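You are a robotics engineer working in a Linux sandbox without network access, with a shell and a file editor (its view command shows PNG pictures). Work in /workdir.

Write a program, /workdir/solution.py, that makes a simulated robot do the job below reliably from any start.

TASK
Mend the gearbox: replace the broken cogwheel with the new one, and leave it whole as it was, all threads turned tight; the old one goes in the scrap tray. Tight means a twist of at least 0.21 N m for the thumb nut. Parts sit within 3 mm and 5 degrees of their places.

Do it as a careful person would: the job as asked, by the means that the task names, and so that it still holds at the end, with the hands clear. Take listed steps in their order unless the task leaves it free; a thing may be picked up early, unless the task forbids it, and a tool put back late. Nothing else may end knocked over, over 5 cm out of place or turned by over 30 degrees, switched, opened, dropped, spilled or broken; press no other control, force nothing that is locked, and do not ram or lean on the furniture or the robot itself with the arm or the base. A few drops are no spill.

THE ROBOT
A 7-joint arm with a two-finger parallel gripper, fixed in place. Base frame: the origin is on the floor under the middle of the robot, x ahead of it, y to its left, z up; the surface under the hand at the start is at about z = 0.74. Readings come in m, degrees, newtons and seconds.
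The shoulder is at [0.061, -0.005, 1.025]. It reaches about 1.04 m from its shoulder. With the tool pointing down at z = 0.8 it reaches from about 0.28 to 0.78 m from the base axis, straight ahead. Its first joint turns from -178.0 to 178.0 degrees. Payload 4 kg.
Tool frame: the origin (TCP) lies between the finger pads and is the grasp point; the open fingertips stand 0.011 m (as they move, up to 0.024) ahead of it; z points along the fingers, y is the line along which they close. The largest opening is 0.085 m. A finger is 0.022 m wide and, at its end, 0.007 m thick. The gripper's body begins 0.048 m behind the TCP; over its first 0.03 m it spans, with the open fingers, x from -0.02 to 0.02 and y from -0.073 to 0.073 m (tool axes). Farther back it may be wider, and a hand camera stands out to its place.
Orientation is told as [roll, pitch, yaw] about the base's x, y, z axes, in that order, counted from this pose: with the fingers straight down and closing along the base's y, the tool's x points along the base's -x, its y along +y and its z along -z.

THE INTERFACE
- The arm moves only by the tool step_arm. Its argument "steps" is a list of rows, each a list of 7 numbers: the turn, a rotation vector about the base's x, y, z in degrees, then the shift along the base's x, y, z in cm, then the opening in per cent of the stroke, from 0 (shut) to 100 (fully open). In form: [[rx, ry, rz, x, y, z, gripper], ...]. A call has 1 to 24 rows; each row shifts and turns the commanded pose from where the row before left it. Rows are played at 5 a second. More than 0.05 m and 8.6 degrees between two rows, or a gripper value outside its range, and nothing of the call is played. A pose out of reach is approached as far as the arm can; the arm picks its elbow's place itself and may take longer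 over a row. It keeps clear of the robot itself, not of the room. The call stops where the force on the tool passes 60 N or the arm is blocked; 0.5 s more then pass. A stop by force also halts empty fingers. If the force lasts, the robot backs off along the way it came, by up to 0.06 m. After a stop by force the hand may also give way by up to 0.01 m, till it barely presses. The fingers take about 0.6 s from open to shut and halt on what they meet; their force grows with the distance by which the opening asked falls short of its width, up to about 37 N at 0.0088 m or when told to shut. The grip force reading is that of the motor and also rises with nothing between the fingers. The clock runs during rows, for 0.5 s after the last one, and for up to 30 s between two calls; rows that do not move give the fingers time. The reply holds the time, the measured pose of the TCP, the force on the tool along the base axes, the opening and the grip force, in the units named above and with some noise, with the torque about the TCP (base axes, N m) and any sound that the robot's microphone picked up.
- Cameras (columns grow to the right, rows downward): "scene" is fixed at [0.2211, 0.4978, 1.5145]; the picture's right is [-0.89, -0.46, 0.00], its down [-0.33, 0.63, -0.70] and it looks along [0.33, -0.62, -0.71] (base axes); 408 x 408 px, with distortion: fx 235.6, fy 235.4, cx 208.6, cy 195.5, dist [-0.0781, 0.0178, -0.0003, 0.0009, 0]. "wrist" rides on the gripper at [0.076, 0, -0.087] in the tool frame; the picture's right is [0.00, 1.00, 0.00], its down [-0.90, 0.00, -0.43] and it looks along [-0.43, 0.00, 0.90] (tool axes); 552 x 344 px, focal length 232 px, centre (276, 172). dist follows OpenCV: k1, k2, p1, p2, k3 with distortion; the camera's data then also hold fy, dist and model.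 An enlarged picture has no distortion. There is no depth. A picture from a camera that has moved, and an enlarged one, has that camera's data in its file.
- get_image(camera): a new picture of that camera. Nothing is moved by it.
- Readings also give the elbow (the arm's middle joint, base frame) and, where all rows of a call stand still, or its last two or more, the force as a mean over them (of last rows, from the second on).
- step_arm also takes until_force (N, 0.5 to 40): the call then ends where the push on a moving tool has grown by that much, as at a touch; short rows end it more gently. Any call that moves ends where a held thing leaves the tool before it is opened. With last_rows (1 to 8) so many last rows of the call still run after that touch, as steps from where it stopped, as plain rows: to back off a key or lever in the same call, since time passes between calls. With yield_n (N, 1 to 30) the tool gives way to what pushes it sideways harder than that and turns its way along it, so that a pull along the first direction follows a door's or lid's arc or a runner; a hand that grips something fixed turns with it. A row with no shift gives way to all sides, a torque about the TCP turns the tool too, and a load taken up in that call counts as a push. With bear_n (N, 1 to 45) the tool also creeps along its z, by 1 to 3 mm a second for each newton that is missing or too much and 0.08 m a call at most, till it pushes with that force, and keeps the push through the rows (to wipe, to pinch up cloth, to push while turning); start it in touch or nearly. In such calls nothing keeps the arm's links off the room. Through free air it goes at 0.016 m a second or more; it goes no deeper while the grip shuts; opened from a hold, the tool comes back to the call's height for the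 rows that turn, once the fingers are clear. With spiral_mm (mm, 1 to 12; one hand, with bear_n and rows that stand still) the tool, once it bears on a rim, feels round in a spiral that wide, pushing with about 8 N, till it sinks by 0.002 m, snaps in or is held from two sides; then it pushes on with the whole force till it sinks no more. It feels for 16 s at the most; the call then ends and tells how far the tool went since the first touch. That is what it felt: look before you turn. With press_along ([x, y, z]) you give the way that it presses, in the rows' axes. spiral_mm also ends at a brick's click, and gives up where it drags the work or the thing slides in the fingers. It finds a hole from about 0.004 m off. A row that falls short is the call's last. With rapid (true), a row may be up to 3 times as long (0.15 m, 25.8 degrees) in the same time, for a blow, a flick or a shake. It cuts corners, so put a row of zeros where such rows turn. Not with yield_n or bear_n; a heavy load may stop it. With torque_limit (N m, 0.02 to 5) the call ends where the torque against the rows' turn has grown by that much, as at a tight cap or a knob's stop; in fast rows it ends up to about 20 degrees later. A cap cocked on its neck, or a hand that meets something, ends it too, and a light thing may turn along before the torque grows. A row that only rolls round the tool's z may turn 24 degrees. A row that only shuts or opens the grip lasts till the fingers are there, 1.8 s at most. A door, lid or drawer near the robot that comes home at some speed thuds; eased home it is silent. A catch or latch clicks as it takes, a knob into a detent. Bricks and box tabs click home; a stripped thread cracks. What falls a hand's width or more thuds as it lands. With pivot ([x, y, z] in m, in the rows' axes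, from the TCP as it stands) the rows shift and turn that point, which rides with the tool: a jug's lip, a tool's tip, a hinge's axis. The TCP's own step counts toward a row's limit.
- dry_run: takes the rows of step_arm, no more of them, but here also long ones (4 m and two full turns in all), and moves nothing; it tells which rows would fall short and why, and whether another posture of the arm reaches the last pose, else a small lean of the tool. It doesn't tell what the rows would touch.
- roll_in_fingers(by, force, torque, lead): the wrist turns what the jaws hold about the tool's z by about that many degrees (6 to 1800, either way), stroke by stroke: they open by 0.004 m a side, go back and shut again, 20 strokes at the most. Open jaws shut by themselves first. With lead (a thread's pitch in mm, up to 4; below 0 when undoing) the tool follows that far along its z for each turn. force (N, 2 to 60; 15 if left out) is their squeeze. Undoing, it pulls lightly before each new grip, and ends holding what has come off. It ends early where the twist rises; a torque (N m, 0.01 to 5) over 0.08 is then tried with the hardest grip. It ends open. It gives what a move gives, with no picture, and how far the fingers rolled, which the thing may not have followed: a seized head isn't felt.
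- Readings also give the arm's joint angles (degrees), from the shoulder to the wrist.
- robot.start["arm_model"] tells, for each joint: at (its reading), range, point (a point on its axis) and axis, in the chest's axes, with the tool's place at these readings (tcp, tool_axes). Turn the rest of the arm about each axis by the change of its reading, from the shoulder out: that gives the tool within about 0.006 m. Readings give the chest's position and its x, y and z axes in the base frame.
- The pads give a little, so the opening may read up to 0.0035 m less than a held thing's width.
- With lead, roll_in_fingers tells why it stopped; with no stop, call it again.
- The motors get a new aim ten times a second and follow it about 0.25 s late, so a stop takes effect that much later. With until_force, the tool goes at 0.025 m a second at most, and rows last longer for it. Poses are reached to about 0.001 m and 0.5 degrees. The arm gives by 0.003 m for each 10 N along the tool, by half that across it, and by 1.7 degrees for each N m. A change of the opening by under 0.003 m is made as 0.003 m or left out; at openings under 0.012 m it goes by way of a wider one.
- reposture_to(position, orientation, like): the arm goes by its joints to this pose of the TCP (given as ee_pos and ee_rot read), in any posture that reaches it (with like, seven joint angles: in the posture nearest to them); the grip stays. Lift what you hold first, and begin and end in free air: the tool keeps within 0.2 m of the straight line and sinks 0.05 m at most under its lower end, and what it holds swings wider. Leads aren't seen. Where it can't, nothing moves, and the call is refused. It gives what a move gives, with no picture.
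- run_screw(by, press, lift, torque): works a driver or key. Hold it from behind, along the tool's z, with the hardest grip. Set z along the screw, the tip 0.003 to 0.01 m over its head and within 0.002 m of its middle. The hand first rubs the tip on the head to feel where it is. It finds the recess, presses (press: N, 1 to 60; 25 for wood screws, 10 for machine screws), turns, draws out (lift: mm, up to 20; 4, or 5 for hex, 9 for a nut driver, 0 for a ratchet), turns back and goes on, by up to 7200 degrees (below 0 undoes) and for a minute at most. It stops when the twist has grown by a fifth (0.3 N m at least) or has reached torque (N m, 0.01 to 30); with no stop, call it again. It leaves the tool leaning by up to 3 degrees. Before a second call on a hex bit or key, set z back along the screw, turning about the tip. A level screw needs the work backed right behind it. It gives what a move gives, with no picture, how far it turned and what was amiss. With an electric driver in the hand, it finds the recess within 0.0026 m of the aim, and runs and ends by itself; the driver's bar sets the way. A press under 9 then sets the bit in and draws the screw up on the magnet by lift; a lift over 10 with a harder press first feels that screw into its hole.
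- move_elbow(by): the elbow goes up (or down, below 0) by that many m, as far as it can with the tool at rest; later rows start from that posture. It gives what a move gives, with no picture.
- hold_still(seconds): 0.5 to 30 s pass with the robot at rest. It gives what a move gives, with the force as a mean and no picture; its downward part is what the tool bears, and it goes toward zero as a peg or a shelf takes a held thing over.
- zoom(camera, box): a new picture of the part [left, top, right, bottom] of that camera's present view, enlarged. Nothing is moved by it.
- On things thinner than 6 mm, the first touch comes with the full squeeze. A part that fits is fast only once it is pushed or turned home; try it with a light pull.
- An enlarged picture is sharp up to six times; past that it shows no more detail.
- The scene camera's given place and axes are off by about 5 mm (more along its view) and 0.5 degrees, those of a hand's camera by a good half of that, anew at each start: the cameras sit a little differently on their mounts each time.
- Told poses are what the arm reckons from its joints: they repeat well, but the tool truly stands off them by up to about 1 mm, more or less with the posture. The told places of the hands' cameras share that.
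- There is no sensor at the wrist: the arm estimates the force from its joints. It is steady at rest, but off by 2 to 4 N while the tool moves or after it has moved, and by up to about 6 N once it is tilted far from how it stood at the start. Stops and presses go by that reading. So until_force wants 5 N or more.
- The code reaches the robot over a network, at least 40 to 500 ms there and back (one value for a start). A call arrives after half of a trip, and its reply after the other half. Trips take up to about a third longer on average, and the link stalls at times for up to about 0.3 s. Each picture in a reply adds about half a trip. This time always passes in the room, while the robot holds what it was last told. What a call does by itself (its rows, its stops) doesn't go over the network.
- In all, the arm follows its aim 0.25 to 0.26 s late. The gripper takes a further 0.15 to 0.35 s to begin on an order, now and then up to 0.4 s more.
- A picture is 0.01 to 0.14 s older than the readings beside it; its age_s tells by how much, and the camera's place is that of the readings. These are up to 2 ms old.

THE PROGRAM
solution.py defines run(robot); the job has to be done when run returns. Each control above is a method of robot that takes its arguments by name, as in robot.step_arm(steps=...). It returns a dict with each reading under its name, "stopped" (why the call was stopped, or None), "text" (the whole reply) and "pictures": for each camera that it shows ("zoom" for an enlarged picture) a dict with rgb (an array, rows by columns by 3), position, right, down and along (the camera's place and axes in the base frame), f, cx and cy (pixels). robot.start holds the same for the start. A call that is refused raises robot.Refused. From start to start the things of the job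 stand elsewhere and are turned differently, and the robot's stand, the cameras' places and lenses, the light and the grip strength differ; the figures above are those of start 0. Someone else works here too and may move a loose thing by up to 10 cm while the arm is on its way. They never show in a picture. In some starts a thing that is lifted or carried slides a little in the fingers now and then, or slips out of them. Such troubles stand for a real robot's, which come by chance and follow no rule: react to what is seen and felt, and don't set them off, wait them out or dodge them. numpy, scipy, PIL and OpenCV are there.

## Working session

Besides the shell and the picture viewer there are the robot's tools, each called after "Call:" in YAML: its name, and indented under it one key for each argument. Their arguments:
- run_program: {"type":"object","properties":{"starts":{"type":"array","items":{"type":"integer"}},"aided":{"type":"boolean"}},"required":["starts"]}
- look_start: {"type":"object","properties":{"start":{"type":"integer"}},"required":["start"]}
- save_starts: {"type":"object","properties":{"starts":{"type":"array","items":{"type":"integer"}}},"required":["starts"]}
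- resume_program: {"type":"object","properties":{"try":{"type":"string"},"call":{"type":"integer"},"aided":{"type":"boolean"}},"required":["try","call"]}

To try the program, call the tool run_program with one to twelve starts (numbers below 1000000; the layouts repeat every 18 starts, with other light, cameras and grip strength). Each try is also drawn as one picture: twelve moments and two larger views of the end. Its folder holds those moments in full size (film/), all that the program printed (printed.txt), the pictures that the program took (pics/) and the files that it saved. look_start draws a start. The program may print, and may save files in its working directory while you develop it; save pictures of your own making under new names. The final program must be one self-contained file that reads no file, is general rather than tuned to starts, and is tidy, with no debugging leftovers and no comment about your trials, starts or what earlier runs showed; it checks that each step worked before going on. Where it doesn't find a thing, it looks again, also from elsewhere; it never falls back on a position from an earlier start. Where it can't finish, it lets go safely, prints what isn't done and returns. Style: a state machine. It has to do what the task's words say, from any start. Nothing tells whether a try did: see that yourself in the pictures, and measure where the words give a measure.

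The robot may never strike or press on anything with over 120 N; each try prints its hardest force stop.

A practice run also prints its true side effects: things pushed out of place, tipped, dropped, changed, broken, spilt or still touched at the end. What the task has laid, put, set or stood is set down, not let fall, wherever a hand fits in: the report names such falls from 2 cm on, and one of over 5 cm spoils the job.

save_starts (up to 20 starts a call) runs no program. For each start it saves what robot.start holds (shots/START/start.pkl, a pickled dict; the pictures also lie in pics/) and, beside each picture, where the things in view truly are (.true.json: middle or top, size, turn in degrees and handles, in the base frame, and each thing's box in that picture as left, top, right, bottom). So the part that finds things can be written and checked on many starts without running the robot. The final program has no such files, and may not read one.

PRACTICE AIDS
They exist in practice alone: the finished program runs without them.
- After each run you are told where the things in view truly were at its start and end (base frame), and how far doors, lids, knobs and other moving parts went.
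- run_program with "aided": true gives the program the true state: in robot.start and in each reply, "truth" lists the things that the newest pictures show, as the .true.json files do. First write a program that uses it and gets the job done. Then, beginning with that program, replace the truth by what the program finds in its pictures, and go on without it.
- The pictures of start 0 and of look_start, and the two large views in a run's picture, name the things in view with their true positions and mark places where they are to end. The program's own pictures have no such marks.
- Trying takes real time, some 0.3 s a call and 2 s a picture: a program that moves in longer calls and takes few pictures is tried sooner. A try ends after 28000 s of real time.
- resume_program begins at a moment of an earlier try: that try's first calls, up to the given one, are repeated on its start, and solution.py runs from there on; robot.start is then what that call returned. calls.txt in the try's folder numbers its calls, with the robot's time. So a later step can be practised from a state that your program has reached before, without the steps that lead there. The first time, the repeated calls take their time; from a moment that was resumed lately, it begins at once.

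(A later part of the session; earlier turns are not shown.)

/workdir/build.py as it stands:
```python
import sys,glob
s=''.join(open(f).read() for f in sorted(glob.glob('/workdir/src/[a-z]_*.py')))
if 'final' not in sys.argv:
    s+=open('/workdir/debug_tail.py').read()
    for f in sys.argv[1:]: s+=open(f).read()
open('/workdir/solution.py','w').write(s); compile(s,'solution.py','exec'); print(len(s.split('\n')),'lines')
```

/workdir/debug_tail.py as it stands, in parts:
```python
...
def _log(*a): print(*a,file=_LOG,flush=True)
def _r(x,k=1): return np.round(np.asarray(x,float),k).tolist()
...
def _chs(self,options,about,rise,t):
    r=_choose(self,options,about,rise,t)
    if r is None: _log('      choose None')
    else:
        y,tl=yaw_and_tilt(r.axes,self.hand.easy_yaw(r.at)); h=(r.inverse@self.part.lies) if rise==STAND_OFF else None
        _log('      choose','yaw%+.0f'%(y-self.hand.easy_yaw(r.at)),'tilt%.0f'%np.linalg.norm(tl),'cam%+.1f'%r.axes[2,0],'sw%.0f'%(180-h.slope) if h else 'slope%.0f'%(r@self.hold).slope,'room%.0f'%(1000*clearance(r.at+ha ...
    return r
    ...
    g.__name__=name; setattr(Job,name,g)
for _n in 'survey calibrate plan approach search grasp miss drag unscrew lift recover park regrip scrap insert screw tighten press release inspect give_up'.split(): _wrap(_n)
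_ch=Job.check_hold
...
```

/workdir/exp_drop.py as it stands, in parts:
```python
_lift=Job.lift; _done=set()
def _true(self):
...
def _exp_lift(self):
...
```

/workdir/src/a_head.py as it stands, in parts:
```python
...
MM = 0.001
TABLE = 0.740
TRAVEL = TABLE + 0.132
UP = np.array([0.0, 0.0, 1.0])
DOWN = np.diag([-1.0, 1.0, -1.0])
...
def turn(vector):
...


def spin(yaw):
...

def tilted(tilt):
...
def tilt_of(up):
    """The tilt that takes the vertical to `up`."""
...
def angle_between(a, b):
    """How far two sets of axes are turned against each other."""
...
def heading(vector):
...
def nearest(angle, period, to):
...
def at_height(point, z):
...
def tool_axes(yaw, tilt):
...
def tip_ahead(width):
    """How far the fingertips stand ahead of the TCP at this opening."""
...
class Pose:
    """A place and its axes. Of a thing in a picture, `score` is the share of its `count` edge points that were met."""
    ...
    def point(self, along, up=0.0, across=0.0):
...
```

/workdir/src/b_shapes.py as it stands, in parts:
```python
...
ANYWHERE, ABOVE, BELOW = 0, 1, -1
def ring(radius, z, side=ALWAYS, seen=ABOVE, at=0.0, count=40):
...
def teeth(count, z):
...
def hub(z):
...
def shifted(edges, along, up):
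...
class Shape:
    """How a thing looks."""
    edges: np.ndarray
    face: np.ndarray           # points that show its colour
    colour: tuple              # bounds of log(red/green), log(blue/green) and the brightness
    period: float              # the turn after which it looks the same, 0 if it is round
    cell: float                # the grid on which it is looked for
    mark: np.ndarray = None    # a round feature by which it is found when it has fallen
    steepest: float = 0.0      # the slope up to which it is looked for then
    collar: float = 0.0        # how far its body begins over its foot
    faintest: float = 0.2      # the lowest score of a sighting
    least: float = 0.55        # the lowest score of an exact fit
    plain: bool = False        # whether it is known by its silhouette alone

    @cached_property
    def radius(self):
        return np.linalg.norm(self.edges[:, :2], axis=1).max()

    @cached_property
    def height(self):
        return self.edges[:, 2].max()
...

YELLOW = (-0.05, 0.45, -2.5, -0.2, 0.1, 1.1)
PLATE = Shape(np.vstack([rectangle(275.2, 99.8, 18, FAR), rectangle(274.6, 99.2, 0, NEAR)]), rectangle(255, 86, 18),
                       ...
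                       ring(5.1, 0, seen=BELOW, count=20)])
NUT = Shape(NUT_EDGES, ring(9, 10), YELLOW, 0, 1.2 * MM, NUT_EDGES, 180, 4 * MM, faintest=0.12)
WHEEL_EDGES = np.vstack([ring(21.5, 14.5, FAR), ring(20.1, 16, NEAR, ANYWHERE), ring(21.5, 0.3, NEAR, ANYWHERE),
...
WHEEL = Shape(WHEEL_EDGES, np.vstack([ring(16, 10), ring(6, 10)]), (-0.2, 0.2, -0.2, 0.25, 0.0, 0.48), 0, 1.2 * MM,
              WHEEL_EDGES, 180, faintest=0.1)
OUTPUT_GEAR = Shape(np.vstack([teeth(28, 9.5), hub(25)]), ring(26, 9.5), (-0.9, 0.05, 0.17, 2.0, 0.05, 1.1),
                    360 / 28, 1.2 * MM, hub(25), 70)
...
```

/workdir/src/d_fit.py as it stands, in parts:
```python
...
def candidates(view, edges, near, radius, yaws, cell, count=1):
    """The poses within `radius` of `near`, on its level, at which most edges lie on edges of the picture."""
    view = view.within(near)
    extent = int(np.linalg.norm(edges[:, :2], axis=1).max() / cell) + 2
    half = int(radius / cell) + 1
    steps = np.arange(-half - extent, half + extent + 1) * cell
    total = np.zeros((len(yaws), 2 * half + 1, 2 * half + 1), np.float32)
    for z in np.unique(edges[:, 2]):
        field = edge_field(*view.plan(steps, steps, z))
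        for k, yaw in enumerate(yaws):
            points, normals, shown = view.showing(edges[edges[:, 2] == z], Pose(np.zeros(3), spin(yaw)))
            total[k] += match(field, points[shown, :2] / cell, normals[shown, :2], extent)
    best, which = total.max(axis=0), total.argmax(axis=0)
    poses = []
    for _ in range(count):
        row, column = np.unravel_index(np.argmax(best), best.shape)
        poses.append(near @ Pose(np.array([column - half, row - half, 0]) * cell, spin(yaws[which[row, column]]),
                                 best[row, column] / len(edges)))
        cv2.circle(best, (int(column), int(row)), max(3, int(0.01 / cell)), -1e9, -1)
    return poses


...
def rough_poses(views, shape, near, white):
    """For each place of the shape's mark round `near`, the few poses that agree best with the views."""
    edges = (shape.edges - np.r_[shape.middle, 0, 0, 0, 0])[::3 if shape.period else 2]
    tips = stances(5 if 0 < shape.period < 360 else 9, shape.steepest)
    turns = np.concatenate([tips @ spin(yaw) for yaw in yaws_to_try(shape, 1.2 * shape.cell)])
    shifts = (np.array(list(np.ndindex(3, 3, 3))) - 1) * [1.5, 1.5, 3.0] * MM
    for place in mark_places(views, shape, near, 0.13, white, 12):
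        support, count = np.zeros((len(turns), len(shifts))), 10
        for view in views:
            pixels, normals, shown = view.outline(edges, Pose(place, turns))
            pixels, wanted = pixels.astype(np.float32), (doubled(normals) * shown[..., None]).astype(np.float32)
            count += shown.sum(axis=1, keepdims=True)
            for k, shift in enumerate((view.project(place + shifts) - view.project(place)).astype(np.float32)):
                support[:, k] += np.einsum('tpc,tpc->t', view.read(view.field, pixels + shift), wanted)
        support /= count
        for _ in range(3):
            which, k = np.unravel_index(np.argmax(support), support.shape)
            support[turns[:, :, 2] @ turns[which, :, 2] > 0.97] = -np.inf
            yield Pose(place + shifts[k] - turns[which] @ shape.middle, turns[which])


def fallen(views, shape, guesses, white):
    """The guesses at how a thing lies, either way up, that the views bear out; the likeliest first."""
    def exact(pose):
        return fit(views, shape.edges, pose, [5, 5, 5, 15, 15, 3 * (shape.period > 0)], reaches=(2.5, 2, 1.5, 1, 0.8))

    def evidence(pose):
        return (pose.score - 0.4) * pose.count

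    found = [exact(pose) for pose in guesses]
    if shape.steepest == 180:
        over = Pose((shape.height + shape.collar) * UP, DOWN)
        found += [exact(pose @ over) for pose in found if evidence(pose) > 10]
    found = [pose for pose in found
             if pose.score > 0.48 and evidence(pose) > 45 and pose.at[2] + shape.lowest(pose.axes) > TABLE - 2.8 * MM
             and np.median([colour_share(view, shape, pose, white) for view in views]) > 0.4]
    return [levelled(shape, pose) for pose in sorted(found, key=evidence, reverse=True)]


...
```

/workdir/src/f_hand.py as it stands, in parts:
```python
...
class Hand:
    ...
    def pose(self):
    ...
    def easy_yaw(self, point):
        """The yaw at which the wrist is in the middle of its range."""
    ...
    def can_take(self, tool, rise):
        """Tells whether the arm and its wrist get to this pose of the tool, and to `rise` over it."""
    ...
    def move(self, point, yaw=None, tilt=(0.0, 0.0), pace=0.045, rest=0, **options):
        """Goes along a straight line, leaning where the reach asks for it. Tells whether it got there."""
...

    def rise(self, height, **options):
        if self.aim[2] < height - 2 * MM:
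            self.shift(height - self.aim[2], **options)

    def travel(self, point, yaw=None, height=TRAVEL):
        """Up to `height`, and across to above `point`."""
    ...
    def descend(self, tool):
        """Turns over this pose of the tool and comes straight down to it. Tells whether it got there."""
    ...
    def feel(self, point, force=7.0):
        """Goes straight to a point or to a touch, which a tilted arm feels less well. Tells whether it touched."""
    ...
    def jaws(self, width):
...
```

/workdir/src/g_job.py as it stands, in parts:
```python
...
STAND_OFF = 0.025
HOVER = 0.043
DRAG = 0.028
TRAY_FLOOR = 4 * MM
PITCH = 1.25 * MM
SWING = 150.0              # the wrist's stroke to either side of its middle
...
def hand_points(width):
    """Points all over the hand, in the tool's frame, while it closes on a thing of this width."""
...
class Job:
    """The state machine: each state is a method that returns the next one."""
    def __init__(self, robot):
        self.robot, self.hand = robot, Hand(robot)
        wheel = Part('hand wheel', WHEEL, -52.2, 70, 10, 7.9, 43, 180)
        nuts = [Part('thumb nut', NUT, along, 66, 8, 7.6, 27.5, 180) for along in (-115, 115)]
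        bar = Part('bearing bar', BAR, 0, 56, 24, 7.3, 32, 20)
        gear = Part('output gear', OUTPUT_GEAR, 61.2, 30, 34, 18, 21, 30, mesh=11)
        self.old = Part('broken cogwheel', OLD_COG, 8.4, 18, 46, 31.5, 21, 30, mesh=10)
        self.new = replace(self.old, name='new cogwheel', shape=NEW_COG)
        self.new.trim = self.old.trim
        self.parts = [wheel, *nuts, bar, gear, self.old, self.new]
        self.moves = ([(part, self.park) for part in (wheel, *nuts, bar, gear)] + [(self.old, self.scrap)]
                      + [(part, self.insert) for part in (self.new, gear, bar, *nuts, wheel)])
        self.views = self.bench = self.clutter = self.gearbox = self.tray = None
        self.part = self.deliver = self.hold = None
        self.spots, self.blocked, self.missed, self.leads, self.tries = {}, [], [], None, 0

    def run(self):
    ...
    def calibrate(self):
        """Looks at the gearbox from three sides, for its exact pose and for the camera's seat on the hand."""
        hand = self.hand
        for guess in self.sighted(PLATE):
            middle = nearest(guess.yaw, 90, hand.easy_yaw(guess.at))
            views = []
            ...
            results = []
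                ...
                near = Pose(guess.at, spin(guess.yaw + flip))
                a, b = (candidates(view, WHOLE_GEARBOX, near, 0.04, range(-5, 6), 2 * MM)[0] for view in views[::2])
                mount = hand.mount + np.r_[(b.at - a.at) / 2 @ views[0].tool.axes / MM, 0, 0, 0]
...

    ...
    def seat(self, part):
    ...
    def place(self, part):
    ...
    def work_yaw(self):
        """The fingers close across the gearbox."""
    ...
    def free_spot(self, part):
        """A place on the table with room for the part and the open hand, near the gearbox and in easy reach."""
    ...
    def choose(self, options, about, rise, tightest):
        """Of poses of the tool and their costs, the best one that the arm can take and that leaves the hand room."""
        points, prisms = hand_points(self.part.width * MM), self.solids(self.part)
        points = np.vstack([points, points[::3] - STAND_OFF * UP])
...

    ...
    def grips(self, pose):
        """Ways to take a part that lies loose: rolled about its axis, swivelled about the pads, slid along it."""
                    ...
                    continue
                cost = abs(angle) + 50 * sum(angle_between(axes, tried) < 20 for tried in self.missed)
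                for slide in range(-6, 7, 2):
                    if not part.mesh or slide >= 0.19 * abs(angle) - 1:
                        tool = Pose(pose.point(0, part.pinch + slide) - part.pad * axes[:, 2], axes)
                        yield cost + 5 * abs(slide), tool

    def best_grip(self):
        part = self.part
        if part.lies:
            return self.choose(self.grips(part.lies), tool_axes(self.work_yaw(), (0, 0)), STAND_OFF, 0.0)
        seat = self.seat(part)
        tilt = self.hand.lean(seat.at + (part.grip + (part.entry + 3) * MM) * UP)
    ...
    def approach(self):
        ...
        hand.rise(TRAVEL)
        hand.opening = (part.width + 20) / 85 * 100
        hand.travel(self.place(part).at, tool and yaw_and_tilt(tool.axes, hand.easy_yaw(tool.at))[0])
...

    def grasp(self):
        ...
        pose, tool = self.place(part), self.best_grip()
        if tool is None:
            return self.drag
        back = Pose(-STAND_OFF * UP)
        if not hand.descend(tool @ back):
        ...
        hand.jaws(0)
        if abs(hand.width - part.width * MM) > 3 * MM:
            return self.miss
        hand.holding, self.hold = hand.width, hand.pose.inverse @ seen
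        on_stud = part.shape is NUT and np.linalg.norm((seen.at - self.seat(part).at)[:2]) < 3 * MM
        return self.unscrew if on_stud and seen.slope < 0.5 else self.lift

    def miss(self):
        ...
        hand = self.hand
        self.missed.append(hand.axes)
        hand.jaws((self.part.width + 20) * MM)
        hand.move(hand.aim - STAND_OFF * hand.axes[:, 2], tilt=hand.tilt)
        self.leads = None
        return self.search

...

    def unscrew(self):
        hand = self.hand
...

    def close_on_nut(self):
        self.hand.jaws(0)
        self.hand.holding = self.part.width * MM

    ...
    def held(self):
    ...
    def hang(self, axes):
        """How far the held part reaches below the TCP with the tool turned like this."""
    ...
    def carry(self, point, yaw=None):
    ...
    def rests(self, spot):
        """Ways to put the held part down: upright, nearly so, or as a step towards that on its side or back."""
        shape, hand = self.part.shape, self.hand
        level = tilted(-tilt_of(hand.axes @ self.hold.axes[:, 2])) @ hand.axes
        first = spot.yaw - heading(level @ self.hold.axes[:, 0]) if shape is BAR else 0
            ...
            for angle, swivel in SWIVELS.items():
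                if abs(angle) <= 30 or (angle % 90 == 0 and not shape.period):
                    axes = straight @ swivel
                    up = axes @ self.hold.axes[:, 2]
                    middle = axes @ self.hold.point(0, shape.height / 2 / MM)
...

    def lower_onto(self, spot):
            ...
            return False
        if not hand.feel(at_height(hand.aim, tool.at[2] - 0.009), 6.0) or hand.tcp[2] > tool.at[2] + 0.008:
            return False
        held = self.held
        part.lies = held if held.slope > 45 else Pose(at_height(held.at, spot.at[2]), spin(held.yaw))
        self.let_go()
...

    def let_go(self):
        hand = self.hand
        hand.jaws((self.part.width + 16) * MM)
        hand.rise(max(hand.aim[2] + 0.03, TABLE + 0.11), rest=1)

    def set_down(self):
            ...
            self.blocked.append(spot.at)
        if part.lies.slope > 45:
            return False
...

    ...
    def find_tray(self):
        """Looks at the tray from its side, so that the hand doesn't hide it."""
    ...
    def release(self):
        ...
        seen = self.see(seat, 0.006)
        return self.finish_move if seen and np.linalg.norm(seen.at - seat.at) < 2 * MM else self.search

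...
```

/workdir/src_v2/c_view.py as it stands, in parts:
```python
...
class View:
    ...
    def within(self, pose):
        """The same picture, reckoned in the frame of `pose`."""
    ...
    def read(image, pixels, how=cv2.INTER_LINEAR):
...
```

```bash
cd /workdir && python3 - <<'E'
def sub(f,a,b,n=1):
    s=open(f).read(); assert s.count(a)==n,(f,a,s.count(a)); open(f,'w').write(s.replace(a,b))
B,C,D,F,G=[f'src/{x}.py' for x in ('b_shapes','c_view','d_fit','f_hand','g_job')]
sub(B,"""    collar: float = 0.0        # how far its body begins over its foot
""","""    collar: float = 0.0        # how far its body begins over its foot
    over: Pose = None          # the move that turns it over, if it can be mistaken for that
    underside: 'Shape' = None  # how it looks then, if that hides its mark
""")
sub(B,"""YELLOW = (""","""def gear(count, top, colour):
    \"\"\"A toothed disc with a hub on it.\"\"\"
    mirror, bore = np.array([1, 1, -1, 1, 1, 1, -1]), ring(4.5, DISC)
    edges = np.vstack([teeth(count, DISC), hub(top), shifted(np.vstack([teeth(count, DISC), bore]) * mirror, 0, DISC)])
    front = Shape(edges, ring(count - 1.5, DISC), colour, 360 / count, 1.2 * MM, hub(top), 90)
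    return replace(front, over=Pose(DISC * MM * UP, DOWN),
                   underside=replace(front, edges=shifted(edges * mirror, 0, DISC), mark=bore))


DISC = 9.5
YELLOW = (""")
sub(B,"NUT_EDGES, 180, 4 * MM, faintest=0.12)","NUT_EDGES, 180, 4 * MM, Pose(19 * MM * UP, DOWN))")
sub(B,"WHEEL_EDGES, 180, faintest=0.1)","WHEEL_EDGES, 180, over=Pose(16 * MM * UP, DOWN), faintest=0.16)")
s=open(B).read()
a=s.index("OUTPUT_GEAR = Shape"); b=s.index("WHOLE_GEARBOX")
s=s[:a]+"""OUTPUT_GEAR = gear(28, 25, (-0.9, 0.05, 0.17, 2.0, 0.05, 1.1))
NEW_COG = gear(32, 37, (-0.09, 0.09, -0.1, 0.1, 0.3, 1.1))
OLD_COG = gear(32, 37, (0.07, 0.45, -0.9, -0.12, 0.08, 0.8))
"""+s[b:]
open(B,'w').write(s)
sub(D,"""    view = view.within(near)
""","""    view, edges = view.within(near), edges[edges[:, 6] != BELOW]
""")
sub(D,"""            yield Pose(place + shifts[k] - turns[which] @ shape.middle, turns[which])
""","""            yield Pose(place + shifts[k] - turns[which] @ shape.middle, turns[which])
    if shape.underside:
        yield from (pose @ shape.over for pose in rough_poses(views, shape.underside, near, white))
""")
sub(D,"""    if shape.steepest == 180:
        over = Pose((shape.height + shape.collar) * UP, DOWN)
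        found += [exact(pose @ over) for pose in found if evidence(pose) > 10]
""","""    if shape.over:
        found += [exact(pose @ shape.over) for pose in found if evidence(pose) > 10]
""")
# job
sub(G,"""        self.part = self.deliver = self.hold = None
""","""        self.part = self.deliver = self.hold = None
        self.width = 0.0    # of the part where it is gripped, in mm
""")
sub(G,"hand_points(self.part.width * MM)","hand_points(self.width * MM)")
sub(G,"hand.opening = (part.width + 20) / 85 * 100","hand.opening = (self.width + 20) / 85 * 100")
sub(G,"abs(hand.width - part.width * MM) > 3 * MM","abs(hand.width - self.width * MM) > 3 * MM")
sub(G,"hand.jaws((self.part.width + 20) * MM)","hand.jaws((self.width + 20) * MM)",2)
sub(G,"self.hand.holding = self.part.width * MM","self.hand.holding = self.width * MM")
sub(G,"""        hand.jaws((self.part.width + 16) * MM)
        hand.rise(max(hand.aim[2] + 0.03, TABLE + 0.11), rest=1)
""","""        hand.jaws((self.width + 16) * MM)
        hand.back_off(0.03)
        hand.rise(TABLE + 0.11, rest=1)
""")
sub(G,"        hand.move(hand.aim - STAND_OFF * hand.axes[:, 2], tilt=hand.tilt)\n","        hand.back_off(STAND_OFF)\n")
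sub(F,"""    def rise(self""","""    def back_off(self, distance):
        self.move(self.aim - distance * self.axes[:, 2], tilt=self.tilt)

    def rise(self""")
sub(G,"""                cost = abs(angle) + 50 * sum(angle_between(axes, tried) < 20 for tried in self.missed)
                for slide in range(-6, 7, 2):
                    if not part.mesh or slide >= 0.19 * abs(angle) - 1:
                        tool = Pose(pose.point(0, part.pinch + slide) - part.pad * axes[:, 2], axes)
                        yield cost + 5 * abs(slide), tool

    def best_grip(self):
        part = self.part
        if part.lies:
            return self.choose(self.grips(part.lies), tool_axes(self.work_yaw(), (0, 0)), STAND_OFF, 0.0)
""","""                cost = abs(angle) + self.shunned(pose, axes)
                for slide in range(-6, 7, 2):
                    if not part.mesh or slide >= 0.19 * abs(angle) - 1:
                        tool = Pose(pose.point(0, part.pinch + slide) - part.pad * axes[:, 2], axes)
                        yield cost + 5 * abs(slide), tool

    def rim_grips(self, pose):
        \"\"\"Ways to take a gear that stands steeply or lies on its back: by its faces, at the rim.\"\"\"
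        for rolled in range(0, 360, 10):
            for side in (1, -1):
                tool = pose @ Pose(np.zeros(3), spin(rolled)) @ self.rim_hold(side).inverse
                for angle in (0, 6, -6, 12, -12):
                    pads = tip_ahead(DISC * MM) - RIM / 2
                    leaning = tool @ Pose(pads * UP, turn([angle, 0, 0])) @ Pose(-pads * UP)
                    yield (180 - leaning.slope) / 2 + abs(angle) + self.shunned(pose, leaning.axes), leaning

    def rim_hold(self, side):
        ahead = tip_ahead(DISC * MM) - RIM + self.part.shape.radius
        return Pose([0, -side * DISC / 2 * MM, ahead], turn([-side * 90, 0, 0]))

    def shunned(self, pose, axes):
        \"\"\"A cost for grips like those that have missed the part at this place.\"\"\"
        return 50 * sum(np.linalg.norm(pose.at - at) < 0.01 and angle_between(axes, tried) < 20
                        for at, tried in self.missed)

    def best_grip(self):
        part, about = self.part, tool_axes(self.work_yaw(), (0, 0))
        self.width = part.width
        if part.lies:
            tool = self.choose(self.grips(part.lies), about, STAND_OFF, 0.0)
            if tool is None and part.mesh:
                self.width = DISC
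                tool = self.choose(self.rim_grips(part.lies), about, STAND_OFF, 0.0)
            return tool
""")
sub(G,"""        hand.holding, self.hold = hand.width, hand.pose.inverse @ seen
""","""        hand.holding, self.hold, self.missed = hand.width, hand.pose.inverse @ seen, []
        if self.width == DISC:
            self.hold = self.rim_hold(np.sign(self.hold.axes[1, 2]))
""")
sub(G,"self.missed.append(hand.axes)","self.missed.append((self.place(self.part).at, hand.axes))")
sub(G,"""                if abs(angle) <= 30 or (angle % 90 == 0 and not shape.period):
                    axes = straight @ swivel
""","""                if abs(angle) <= (45 if by_rim else 30) or (angle % 90 == 0 and not shape.period):
                    axes = straight @ (spin(90) @ swivel @ spin(-90) if by_rim else swivel)
""")
sub(G,"""        shape, hand = self.part.shape, self.hand
        level =""","""        shape, hand, by_rim = self.part.shape, self.hand, self.width == DISC
        level =""")
sub(G,"tool.at[2] - 0.009), 6.0)","tool.at[2] - 0.015), 6.0)")
sub(G,"part.lies = held if held.slope > 45 else","part.lies = held if held.slope > 55 else")
sub(G,"if part.lies.slope > 45:","if part.lies.slope > 55:")
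sub(G,"seen and np.linalg.norm(seen.at - seat.at) < 2 * MM else","seen and np.linalg.norm(seen.at - seat.at) < 2.5 * MM else")
sub(G,"DRAG = 0.028\n","DRAG = 0.028\nRIM = 0.017                # how far the fingers reach over a gear's rim\n")
sub('debug_tail.py',"hand_points(self.part.width*MM)","hand_points(self.width*MM)")
E
cat exp_drop.py; cat brief2.py | head -30
```

```text
_lift=Job.lift; _done=set()
def _true(self):
    part=self.part; nm=part.name.replace('new ','')
    others=[self.place(o).at for o in self.parts if o.shape is part.shape and o is not part]
    ts=[q for q in self.robot.truth or [] if q['name']==nm and 'centre' in q and all(np.linalg.norm(np.array(q['centre'][:2])-o[:2])>0.012 for o in others)]
    return ts and (ts[0]['centre'],ts[0]['tilt'],_r((np.array(ts[0]['centre'])-self.gearbox.at)@self.gearbox.axes*1000,0))
def _exp_lift(self):
    nxt=_lift(self); part,hand=self.part,self.hand
    rng=self.__dict__.setdefault('_rng',np.random.default_rng(int(abs(self.gearbox.at[0]*1e7))%100000))
    if nxt!=self.deliver or len(self.moves) in _done: return nxt
    _done.add(len(self.moves))
    seat=self.seat(part); self.carry(seat.at,self.work_yaw())
    mode=rng.choice(['pin','near','move'],p=[0.25,0.55,0.2])
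    d=spin(rng.uniform(0,360))[:,0]
    if mode=='move':
        d=spin(self.gearbox.yaw+rng.choice([90,-90])+rng.uniform(-50,50))[:,0]; r=rng.uniform(0.7,2.0)
        hand.holding=None; hand.opening=100.0
        hand.aim=hand.aim+d*r*3/100; hand.play([[0,0,0,d[0]*r,d[1]*r,0,100]]*3)
    else:
        r=rng.uniform(0,4) if mode=='pin' else rng.uniform(4,40)
        hand.settle(*self.pose_for(at_height(seat.at+d*r*MM,CARRY))); hand.jaws(0.085)
    _log('DROP',mode,round(r,1))
    raise Dropped
_exp_lift.__name__='lift'; Job.lift=_exp_lift
_la=Job.views_round
def _look(self,point,radius=None,turned=0):
    r=_la(self,point,radius,turned)
    if not radius: _log('TRUE',_true(self))
    return r
Job.views_round=_look
def _gu(self,why):
    _log('== give_up',self.part.name,self.hand.reading['t'],'call',self.robot.n,why); print('GAVE UP',self.part.name,why)
    part=self.part; self.hand.jaws(0.06); self.hand.rise(TRAVEL)
    if part.shape not in (WHEEL,NUT,OLD_COG) : return None
    self.moves=[m for m in self.moves if m[0] is not part]; part.lies=part.lies or self.seat(part)
    return self.next_move
Job.give_up=_gu
_pp=Job.possible_poses
def _short(self):
    last=self.place(self.part)
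    yield from self.look_around(last)
    yield from self.look_around(last,15)
    t=_true(self)
    if t and t[0][2]>0.7 and np.linalg.norm((t[0]-last.at)[:2])>0.12: yield from _pp(self)
Job.possible_poses=_short
import sys,re
from brief import brief
for run in sys.argv[1:]:
    o=brief(run.replace('runs/','')); print('#####',run,o[-1][2],'s',o[-1][3],'calls'); line=''; on=False
    for st,part,t,c,x,ev in o:
        ev=[e for e in ev if not e.startswith('sightings') and not re.fullmatch(r's(0\.[7-9]\d?|1\.0)',e) and not('rolled' in e and 'NOT' not in e)]
        ev=[re.sub(r'fallen \[\(\[[-\d.,]+\],','f(',re.sub(r'TRUE \(\[[-\d.,]+\],','T(',e)).replace('fallen []','f-') for e in ev]
        ev=[e for e in ev if not e.startswith('HTrue') or max(abs(float(v)) for v in re.findall(r'-?\d+\.\d',e)[:2]+re.findall(r'-?\d+\.\d',e)[3:5])>3]
        if st=='approach': ev=[e for e in ev if e[0]!='<']
        if st in('calibrate','recover'): 
            if st=='recover' and 'DROP' not in line[-30:]: line+=f' | SLIP#{c}'
            continue
        if any('DROP' in e for e in ev) or (ev or st in('search','miss','drag','regrip','give_up')) and part!=on:
            if line: print(line)
            line=' '+part+':'; on=part
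        if ev or st in('search','miss','drag','regrip','give_up'): line+=f" | {st}#{c} {x} "+' '.join(ev)
    print(line)
```

```bash
cd /workdir && python3 - <<'E'
s=open('exp_drop.py').read()
a=s.index('def _exp_lift'); b=s.index("_exp_lift.__name__")
s=s[:a]+'''def _exp_lift(self):
    nxt=_lift(self); part,hand=self.part,self.hand
    rng=self.__dict__.setdefault('_rng',np.random.default_rng(int(abs(self.gearbox.at[0]*1e7))%100000))
    if nxt!=self.deliver or len(self.moves) in _done or not part.mesh or self.skew>10: return nxt
    _done.add(len(self.moves))
    spot=self.spots.get(part) or self.free_spot(part)
    way=heading(spot.at-hand.shoulder)+rng.uniform(-25,25)+ (70 if spot.at[1]>self.gearbox.at[1] else -70)*(1 if rng.random()<0 else 1)
    d=spin(way)[:,0]; th=rng.uniform(84,112)
    hand.travel(spot.at-0.04*d,nearest(way,360,hand.easy_yaw(spot.at)+180*0) if 0 else hand.easy_yaw(spot.at),0.97)
    tl=np.array([d[1],-d[0]])*th
    ok=hand.move(hand.aim,tilt=tl) and hand.move(at_height(hand.aim,0.86+max(th-90,0)*0.003),tilt=tl,until_force=20)
    hand.jaws(0.085); hand.move(at_height(hand.aim,0.97),tilt=hand.tilt); hand.move(hand.aim)
    _log('DROP',ok,round(th))
    raise Dropped
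'''+s[b:]
s+='''
_pl=Job.plan
def _plan(self):
    r=_pl(self); self.moves=[(self.new,self.park)]*4+[(p,self.park) for p in self.parts[:5]]+[(self.parts[4],self.park)]*3+[(self.old,self.scrap)]; return r
Job.plan=_plan
def _gu(self,why):
    _log('== give_up',self.part.name,self.hand.reading['t'],'call',self.robot.n,why); print('GAVE UP',self.part.name,why)
    part=self.part; self.hand.jaws(0.06); self.hand.rise(TRAVEL)
    self.moves=[m for m in self.moves if m[0] is not part]; part.lies=part.lies or self.seat(part)
    return self.next_move
Job.give_up=_gu
Job.inspect=lambda self: None
TRIES=5
'''
open('exp_steep.py','w').write(s)
E
python3 build.py exp_steep.py
```

```text
1690 lines
```

Call:
run_program:
  starts: [18,25,27]
  aided: true

```text
start 18: the program ran to its end; ended at 1833 s after 804 calls; force stops 0; side effects: drive double on the floor; picture: runs/026_start18/film.png
truly, at the start (base frame, m): gearbox base middle [0.534, 0.016, 0.777], turned -110.0 degrees; pinion gear middle [0.552, 0.065, 0.789], turned -110.0 degrees; cogwheel middle [0.624, 0.259, 0.758], turned 69.0 degrees; output gear middle [0.513, -0.041, 0.782], turned -110.0 degrees; bearing bar middle [0.534, 0.016, 0.801], turned -110.0 degrees; thumb nut middle [0.574, 0.124, 0.813], turned -110.0 degrees; thumb nut middle [0.495, -0.092, 0.813], turned -110.0 degrees; hand wheel middle [0.552, 0.065, 0.818], turned -110.0 degrees; broken cogwheel middle [0.532, 0.008, 0.777], turned -110.0 degrees; scrap tray top [0.658, -0.22, 0.744], turned -90.0 degrees
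truly, at the end (base frame, m): gearbox base middle [0.534, 0.016, 0.777], turned -110.0 degrees; pinion gear middle [0.552, 0.065, 0.789], turned -109.0 degrees; cogwheel middle [0.454, -0.58, 0.018], turned -147.0 degrees; bearing bar middle [0.481, 0.221, 0.745], turned -110.0 degrees; thumb nut middle [0.602, 0.37, 0.747], turned -74.0 degrees; hand wheel middle [0.7, 0.078, 0.748], turned -123.0 degrees; broken cogwheel middle [0.632, 0.48, 0.758], turned -39.0 degrees
GAVE UP new cogwheel the new cogwheel was not found where it can be taken
GAVE UP broken cogwheel too many tries with the broken cogwheel

start 25: the program ran to its end; ended at 1337 s after 528 calls; force stops 0; side effects: drive double on the floor; drive wheel was dropped, not set down; drive double was dropped, not set down; picture: runs/026_start25/film.png
truly, at the start (base frame, m): gearbox base middle [0.582, 0.103, 0.777], turned -130.0 degrees; pinion gear middle [0.616, 0.143, 0.789], turned -130.0 degrees; cogwheel middle [0.622, 0.338, 0.758], turned 66.0 degrees; output gear middle [0.543, 0.056, 0.782], turned -130.0 degrees; bearing bar middle [0.582, 0.103, 0.801], turned -130.0 degrees; thumb nut middle [0.656, 0.191, 0.813], turned -130.0 degrees; thumb nut middle [0.508, 0.015, 0.813], turned -130.0 degrees; hand wheel middle [0.616, 0.143, 0.818], turned -130.0 degrees; broken cogwheel middle [0.577, 0.097, 0.777], turned -130.0 degrees; scrap tray top [0.658, -0.17, 0.744], turned -90.0 degrees
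truly, at the end (base frame, m): 
GAVE UP new cogwheel the new cogwheel was not found where it can be taken
GAVE UP output gear too many tries with the output gear

start 27: the program ran to its end; ended at 1536 s after 663 calls; force stops 0; side effects: none; picture: runs/026_start27/film.png
truly, at the start (base frame, m): gearbox base middle [0.62, 0.039, 0.777], turned -53.0 degrees; pinion gear middle [0.588, 0.08, 0.789], turned -53.0 degrees; cogwheel middle [0.568, 0.319, 0.758], turned 117.0 degrees; output gear middle [0.657, -0.01, 0.782], turned -53.0 degrees; bearing bar middle [0.62, 0.039, 0.801], turned -53.0 degrees; thumb nut middle [0.69, -0.053, 0.813], turned -53.0 degrees; hand wheel middle [0.588, 0.08, 0.818], turned -53.0 degrees; broken cogwheel middle [0.625, 0.032, 0.777], turned -53.0 degrees; scrap tray top [0.658, -0.22, 0.744], turned -90.0 degrees
truly, at the end (base frame, m): gearbox base middle [0.62, 0.039, 0.777], turned -53.0 degrees; pinion gear middle [0.589, 0.08, 0.789], turned -53.0 degrees; spacer ring middle [0.657, -0.01, 0.764], turned -53.0 degrees; cogwheel middle [0.636, -0.42, 0.761], turned 35.0 degrees; output gear middle [0.693, 0.187, 0.752], turned -126.0 degrees; bearing bar middle [0.472, -0.01, 0.745], turned -73.0 degrees; thumb nut middle [0.504, -0.211, 0.747], turned 7.0 degrees; hand wheel middle [0.452, 0.19, 0.748], turned -53.0 degrees; broken cogwheel middle [0.658, -0.22, 0.762], turned 84.0 degrees; scrap tray top [0.658, -0.22, 0.744], turned -90.0 degrees; scrap tray middle [0.658, -0.22, 0.755], turned -90.0 degrees; leaflet middle [0.905, 0.065, 0.873], turned -79.0 degrees; yellow plug middle [0.52, -0.395, 0.747], turned -65.0 degrees; red plug middle [0.514, -0.43, 0.747],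 turned -90.0 degrees; oil can middle [0.988, -0.36, 0.833], turned -75.0 degrees
GAVE UP new cogwheel the new cogwheel was not found where it can be taken
```

```bash
cd /workdir; python3 brief2.py runs/026_* | cut -c1-1500
```

```text
##### runs/026_start18 1831.2 s 803 calls
 new cogwheel: | lift#27  DROP True 87 | search#39  T(0,[303,78,18]) f(0,0.84,396)] f(0,0.85,402)]
 new cogwheel: | lift#99  #106:blocked #107:thud #108:thud DROP False 110 | search#110  T(0,[589,128,-722]) f- T(0,[589,128,-722]) f- | give_up#129 the new cogwheel was not found where it can be taken 
 output gear: | lift#327  #334:thud DROP True 91 | search#337  T(0,[-24,136,12]) f(0,0.68,226)] f(0,0.88,396)]
 output gear: | lift#390  #397:thud DROP True 105 | search#400  T(0,[-23,145,12]) f(0,0.68,231)] f(0,0.86,375)]
 output gear: | lift#456  DROP True 86 | search#466  T(0,[6,158,12]) f(0,0.67,219)] f(0,0.88,393)] | lift#519  #520:left the tool | SLIP#520 | search#521  T(0,[19,147,12]) f(0,0.66,214)] f(0,0.87,381)]
 output gear: | lift#549  DROP True 90 | search#559  T(0,[23,160,12]) f(0,0.67,224) f(0,0.88,394)] | miss#587   | search#589  T(0,[-52,177,12]) f(0,0.68,228)] f(0,0.87,383)]
 broken cogwheel: | lift#643  #649:blocked #650:thud DROP False 102 | search#653  T(140,[-369,-87,21]) f(140,0.62,162)] f(140,0.71,248) | grasp#672  <None> <None> | drag#672   | search#681  T(140,[-395,-108,21]) f(140,0.62,177)] f(140,0.74,272) | grasp#707  <None> <None> | drag#707   | search#715  T(180,[-413,-127,18]) f(180,0.68,221) f(180,0.82,337) | grasp#738  <None> <None> | drag#738   | search#744  T(180,[-443,-121,18]) f(180,0.66,209)] f(180,0.81,331) | grasp#766  <None> <None> | drag#766   | search#773  T(180,[-455,-95,18]) f(180,0.67,214) f(180,0.8,323) | grasp#797  <None> <None> | drag#797   | search#803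   | give_up#803 too many tries with the broken cogwheel 
##### runs/026_start25 1312.6 s 512 calls
 new cogwheel: | lift#26  #32:blocked #33:thud #34:thud DROP False 112 | search#36  T(0,[180,-486,-722]) f- T(0,[180,-486,-722]) f- | give_up#56 the new cogwheel was not found where it can be taken 
 output gear: | lift#257  #264:thud DROP True 101 | search#267  T(178,[70,144,13]) f- T(178,[70,144,13]) f- T(178,[70,144,13]) f- T(178,[70,144,13]) f- T(178,[70,144,13]) f(179,0.83,313) f(178,0.92,377) | grasp#347  <None> <None> | drag#347   | search#353  TRUE [] f(180,0.83,312) f(180,0.91,368) | grasp#375  <None> <None> | drag#375   | search#381  TRUE [] f(180,0.79,284) f(180,0.93,379) | grasp#402  <None> <None> | drag#402   | search#408  T(180,[122,97,12]) f(179,0.85,322) f(180,0.92,378) | grasp#427  <None> <None> | drag#427   | search#433  T(180,[148,92,12]) f(180,0.85,323) f(180,0.91,365) | grasp#456  <None> <None> | drag#456   | search#462   | give_up#462 too many tries with the output gear 
 broken cogwheel: | lift#475  #482:thud DROP True 97 | search#485  TRUE [] f(13,0.66,237)] f(12,0.81,369)] | grasp#504  <yaw+4 tilt12 cam+0.1 sw0 room58> | scrap#512  s0.65
##### runs/026_start27 1514.6 s 647 calls
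 new cogwheel: | lift#25  #33:thud DROP True 99 | search#36  T(140,[374,-264,21]) f- T(140,[374,-264,21]) f- T(140,[374,-264,21]) f- T(140,[374,-264,21]) f- T(140,[374,-264,21]) f- T(140,[374,-264,21]) f- T(140,[374,-264,21]) f- T(140,[374,-264,21]) f- T(140,[374,-264,21]) f- T(140,[374,-264,21]) f- | give_up#151 the new cogwheel was not found where it can be taken 
 output gear: | lift#355  DROP True 85 | search#365  T(0,[-79,156,12]) f(0,0.72,257)] f(0,0.89,399)]
 output gear: | lift#416  DROP True 90 | search#426  T(0,[-42,176,12]) f(0,0.7,243)] f(0,0.91,414)]
 output gear: | lift#480  #487:thud DROP True 101 | search#490  T(0,[-35,138,12]) f(0,0.68,228)] f(0,0.9,404)]
 output gear: | lift#542  DROP True 88 | search#554  T(0,[-45,170,12]) f(0,0.7,243)] f(0,0.9,406)]
 broken cogwheel: | lift#605  #612:blocked #613:thud DROP False 102 | search#616  T(11,[-313,69,26]) f(10,0.67,240)] f(11,0.78,341)] | grasp#639  <yaw-90 tilt11 cam+0.0 sw0 room61> | scrap#647  s0.62
```

```bash
cd /workdir && python3 - <<'E'
def sub(f,a,b,n=1):
    s=open(f).read(); assert s.count(a)==n,(f,a,s.count(a)); open(f,'w').write(s.replace(a,b))
G='src/g_job.py'
sub(G,"""        if tool is None:
            return self.drag
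""","""        if tool is None:
            return self.tip if part.mesh and pose.slope > 120 else self.drag
""")
sub(G,"""    def unscrew(self):""","""    def tip(self):
        \"\"\"A gear lies on its back: the shut fingers press its far rim down, so that the near one rises.\"\"\"
        hand, pose = self.hand, self.part.lies
        outward = heading(pose.at - hand.shoulder) + 25 * (self.tries % 3 - 1)
        rim = pose.at + (self.part.shape.radius - 0.012) * spin(outward)[:, 0]
        hand.jaws(0)
        hand.travel(rim, outward - 90)
        hand.feel(at_height(rim, TABLE + 0.012 + tip_ahead(0)))
        hand.rise(TRAVEL, pace=0.01)
        self.leads = None
        return self.search

    def unscrew(self):""")
sub('debug_tail.py',"miss drag","miss drag tip")
s=open('exp_steep.py').read()
a=s.index("    spot=self.spots.get(part)"); b=s.index("    _log('DROP'")
s=s[:a]+'''    at=np.array([0.56,self.gearbox.at[1]+0.27,TABLE]); d=spin(-90+rng.uniform(10,50))[:,0]; th=rng.uniform(95,104)
    hand.travel(at,nearest(heading(d)+180,360,hand.easy_yaw(at)),0.95)
    tl=np.array([d[1],-d[0]])*th
    ok=hand.move(hand.aim,tilt=tl) and hand.move(at_height(hand.aim,0.803+max(th-90,0)*0.002),tilt=tl,until_force=15)
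    hand.jaws(0.07); hand.back_off(0.06); hand.move(at_height(hand.aim,0.95),tilt=hand.tilt); hand.move(hand.aim)
    self.robot.get_image(camera='scene'); t=_true(self)
    if t: hand.travel(np.array([np.clip(t[0][0],0.45,0.7),t[0][1],TABLE]))
'''+s[b:]
s=s.replace("[(self.new,self.park)]*4+[(p,self.park) for p in self.parts[:5]]+[(self.parts[4],self.park)]*3+[(self.old,self.scrap)]","[(self.new,self.park)]*5")
open('exp_steep.py','w').write(s)
E
sed -i "s/st in('search','miss','drag',/st in('search','miss','drag','tip',/g" brief2.py; python3 build.py exp_steep.py
```

```text
1702 lines
```

Call:
run_program:
  starts: [18,27,24]
  aided: true

```text
start 18: the program ran to its end; ended at 825 s after 379 calls; force stops 0; side effects: none; picture: runs/027_start18/film.png
truly, at the start (base frame, m): gearbox base middle [0.534, 0.016, 0.777], turned -110.0 degrees; pinion gear middle [0.552, 0.065, 0.789], turned -110.0 degrees; cogwheel middle [0.624, 0.259, 0.758], turned 69.0 degrees; output gear middle [0.513, -0.041, 0.782], turned -110.0 degrees; bearing bar middle [0.534, 0.016, 0.801], turned -110.0 degrees; thumb nut middle [0.574, 0.124, 0.813], turned -110.0 degrees; thumb nut middle [0.495, -0.092, 0.813], turned -110.0 degrees; hand wheel middle [0.552, 0.065, 0.818], turned -110.0 degrees; broken cogwheel middle [0.532, 0.008, 0.777], turned -110.0 degrees; scrap tray top [0.658, -0.22, 0.744], turned -90.0 degrees
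truly, at the end (base frame, m): gearbox base middle [0.534, 0.016, 0.777], turned -110.0 degrees; pinion gear middle [0.552, 0.065, 0.789], turned -110.0 degrees; cogwheel middle [0.512, -0.279, 0.758], turned -105.0 degrees; output gear middle [0.513, -0.041, 0.782], turned -110.0 degrees; bearing bar middle [0.534, 0.016, 0.801], turned -110.0 degrees; thumb nut middle [0.574, 0.124, 0.813], turned -110.0 degrees; thumb nut middle [0.495, -0.092, 0.813], turned -110.0 degrees; hand wheel middle [0.552, 0.065, 0.818], turned -110.0 degrees; broken cogwheel middle [0.532, 0.008, 0.777], turned -110.0 degrees; scrap tray top [0.658, -0.22, 0.744], turned -90.0 degrees; yellow plug middle [0.515, -0.38, 0.747], turned -90.0 degrees; red plug middle [0.514, -0.43, 0.747], turned -90.0 degrees; scrap tray middle [0.658, -0.22, 0.755], turned -90.0 degrees

start 27: the program ran to its end; ended at 709 s after 361 calls; force stops 0; side effects: none; picture: runs/027_start27/film.png
truly, at the start (base frame, m): gearbox base middle [0.62, 0.039, 0.777], turned -53.0 degrees; pinion gear middle [0.588, 0.08, 0.789], turned -53.0 degrees; cogwheel middle [0.568, 0.319, 0.758], turned 117.0 degrees; output gear middle [0.657, -0.01, 0.782], turned -53.0 degrees; bearing bar middle [0.62, 0.039, 0.801], turned -53.0 degrees; thumb nut middle [0.69, -0.053, 0.813], turned -53.0 degrees; hand wheel middle [0.588, 0.08, 0.818], turned -53.0 degrees; broken cogwheel middle [0.625, 0.032, 0.777], turned -53.0 degrees; scrap tray top [0.658, -0.22, 0.744], turned -90.0 degrees
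truly, at the end (base frame, m): gearbox base middle [0.62, 0.039, 0.777], turned -53.0 degrees; pinion gear middle [0.588, 0.08, 0.789], turned -53.0 degrees; cogwheel middle [0.453, -0.29, 0.758], turned 133.0 degrees; output gear middle [0.657, -0.01, 0.782], turned -53.0 degrees; bearing bar middle [0.62, 0.039, 0.801], turned -53.0 degrees; hand wheel middle [0.588, 0.08, 0.818], turned -53.0 degrees; broken cogwheel middle [0.625, 0.032, 0.777], turned -53.0 degrees; scrap tray top [0.658, -0.22, 0.744], turned -90.0 degrees; yellow plug middle [0.515, -0.38, 0.747], turned -90.0 degrees; red plug middle [0.514, -0.43, 0.747], turned -90.0 degrees; scrap tray middle [0.658, -0.22, 0.755], turned -90.0 degrees

start 24: the program ran to its end; ended at 682 s after 358 calls; force stops 0; side effects: none; picture: runs/027_start24/film.png
truly, at the start (base frame, m): gearbox base middle [0.555, -0.008, 0.777], turned -78.0 degrees; pinion gear middle [0.545, 0.043, 0.789], turned -78.0 degrees; cogwheel middle [0.716, 0.167, 0.758], turned 18.0 degrees; output gear middle [0.568, -0.068, 0.782], turned -78.0 degrees; bearing bar middle [0.555, -0.008, 0.801], turned -78.0 degrees; thumb nut middle [0.532, 0.104, 0.813], turned -78.0 degrees; thumb nut middle [0.578, -0.121, 0.813], turned -78.0 degrees; hand wheel middle [0.545, 0.043, 0.818], turned -78.0 degrees; broken cogwheel middle [0.557, -0.017, 0.777], turned -78.0 degrees; scrap tray top [0.708, -0.27, 0.744], turned -90.0 degrees
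truly, at the end (base frame, m): gearbox base middle [0.555, -0.008, 0.777], turned -78.0 degrees; pinion gear middle [0.545, 0.043, 0.789], turned -78.0 degrees; cogwheel middle [0.556, 0.313, 0.758], turned 100.0 degrees; output gear middle [0.568, -0.068, 0.782], turned -78.0 degrees; bearing bar middle [0.555, -0.008, 0.801], turned -78.0 degrees; thumb nut middle [0.532, 0.104, 0.813], turned -78.0 degrees; thumb nut middle [0.578, -0.121, 0.813], turned -78.0 degrees; hand wheel middle [0.545, 0.043, 0.818], turned -78.0 degrees; broken cogwheel middle [0.557, -0.017, 0.777], turned -78.0 degrees; scrap tray top [0.708, -0.27, 0.744], turned -90.0 degrees
```

```bash
cd /workdir; python3 brief2.py runs/027_* | cut -c1-900
```

```text
##### runs/027_start18 806.2 s 366 calls
 new cogwheel: | lift#32  #40:blocked DROP True 102 | search#46  T(0,[-217,14,18]) f(0,0.82,377) f(0,0.89,438)]
 new cogwheel: | lift#99  #109:blocked DROP True 96 | search#116  T(0,[-223,32,18]) f(0,0.84,394) f(0,0.9,447)]
 new cogwheel: | lift#170  #177:blocked #178:thud DROP False 103 | search#186  T(0,[-220,17,18]) f(0,0.83,381) f(0,0.89,443)] | lift#237  #241:left the tool #241:thud | SLIP#241 | search#242  T(0,[192,55,18]) f(0,0.83,385)] f(0,0.86,408)] | lift#266  #267:left the tool | SLIP#267 | search#268  T(0,[190,57,18]) f(0,0.84,395) f(0,0.92,468)]
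 new cogwheel: | lift#320  DROP True 97 | search#336  T(0,[-197,13,18]) f(0,0.82,376) f(0,0.86,409)]
##### runs/027_start24 664.5 s 343 calls
 new cogwheel: | lift#24  DROP True 103 | search#40  T(0,[-169,107,18]) f(0,0.91,461) f(0,0.87,424)]
 new cogwheel: | lift#96  DROP True 103 | search#110  T(0,[-166,84,18]) f(0,0.89,442) f(0,0.89,440)]
 new cogwheel: | lift#161  DROP True 97 | search#175  T(0,[-189,115,18]) f(0,0.91,460) f(0,0.89,440)]
 new cogwheel: | lift#227  DROP True 98 | search#242  T(0,[-176,75,18]) f(0,0.92,464) f(0,0.88,429)]
 new cogwheel: | lift#294  DROP True 99 | search#308  T(0,[-183,103,18]) f(0,0.91,456) f(0,0.84,395)]
##### runs/027_start27 686.5 s 344 calls
 new cogwheel: | lift#26  #32:blocked DROP False 102 | search#40  T(0,[-157,145,18]) f(0,0.86,413) f(0,0.89,435)]
 new cogwheel: | lift#93  DROP True 96 | search#108  T(0,[-150,104,18]) f(0,0.86,409) f(0,0.89,437)]
 new cogwheel: | lift#158  DROP True 100 | search#174  T(0,[-148,128,18]) f(0,0.86,413) f(0,0.85,402)]
 new cogwheel: | lift#233  #242:blocked DROP True 98 | search#247  T(0,[-165,138,18]) f(0,0.88,430) f(0,0.9,446)]
 new cogwheel: | lift#300  DROP True 102 | search#314  T(0,[-158,104,18]) f(0,0.87,424) f(0,0.89,442)]
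```

```bash
cd /workdir && cat > exp_rim.py <<'E'

_lift=Job.lift; _n=[0]
def _true(self):
    ts=[q for q in self.robot.truth or [] if q['name']=='cogwheel' and 'centre' in q]
    return ts and (ts[0]['centre'],ts[0]['tilt'],_r((np.array(ts[0]['centre'])-self.gearbox.at)@self.gearbox.axes*1000,0))
def _put(self,axes,centre):
    hand=self.hand; tool_ax=axes@self.hold.axes.T
    mid=tool_ax@self.hold.point(0,4.75)
    tool=Pose(at_height(centre-mid,TABLE+self.hang(tool_ax)),tool_ax)
    self.carry(tool.at); hand.descend(Pose(tool.at+0.03*UP,tool_ax)); hand.feel(tool.at-0.006*UP,5); self.let_go(); hand.travel(centre)
def _exp_lift(self):
    nxt=_lift(self); part,hand=self.part,self.hand
    rng=self.__dict__.setdefault('_rng',np.random.default_rng(int(abs(self.gearbox.at[0]*1e7))%100000))
    if nxt!=self.deliver: return nxt
    if self.skew<10 and _n[0]!=len(self.moves) and _n[0]!=-len(self.moves):
        _n[0]=len(self.moves); self.find_tray(); hand.rise(TRAVEL+0.05)
        ax=turn([-37,0,0])@spin(-90)@DOWN@self.hold.axes
        _put(self,ax,self.tray.at+[-0.01,0.070+0.012,0]); _log('DROP lean'); raise Dropped
    if self.width==DISC and _n[0]==len(self.moves):
        _n[0]=-len(self.moves); slope=[90,139,139,90][len(self.moves)%4]
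        centre=np.array([0.56,self.gearbox.at[1]+0.29,TABLE]); opts=[]
        for way in rng.permutation(np.arange(0,360,20)):
            level=tilted(-tilt_of(hand.axes@self.hold.axes[:,2]))@hand.axes
            for sg in (1,-1):
                ta=spin(way)@level@turn([sg*slope,0,0])
                if hand.can_take(Pose(centre+0.1*UP,ta),0.03): opts.append(ta)
        _put(self,opts[0]@self.hold.axes,centre); _log('DROP',slope); raise Dropped
    return nxt
_exp_lift.__name__='lift'; Job.lift=_exp_lift
_gr=Job.grips
Job.grips=lambda self,pose: [] if _n[0]==len(self.moves) and pose.slope>25 else _gr(self,pose)
_la=Job.views_round
def _look(self,point,radius=None,turned=0):
    r=_la(self,point,radius,turned)
    if not radius: _log('TRUE',_true(self))
    return r
Job.views_round=_look
_pl=Job.plan
def _plan(self):
    r=_pl(self); self.moves=[(self.new,self.park)]*3; return r
Job.plan=_plan
Job.inspect=lambda self: None
TRIES=6
E
python3 build.py exp_rim.py
```

```text
1688 lines
```

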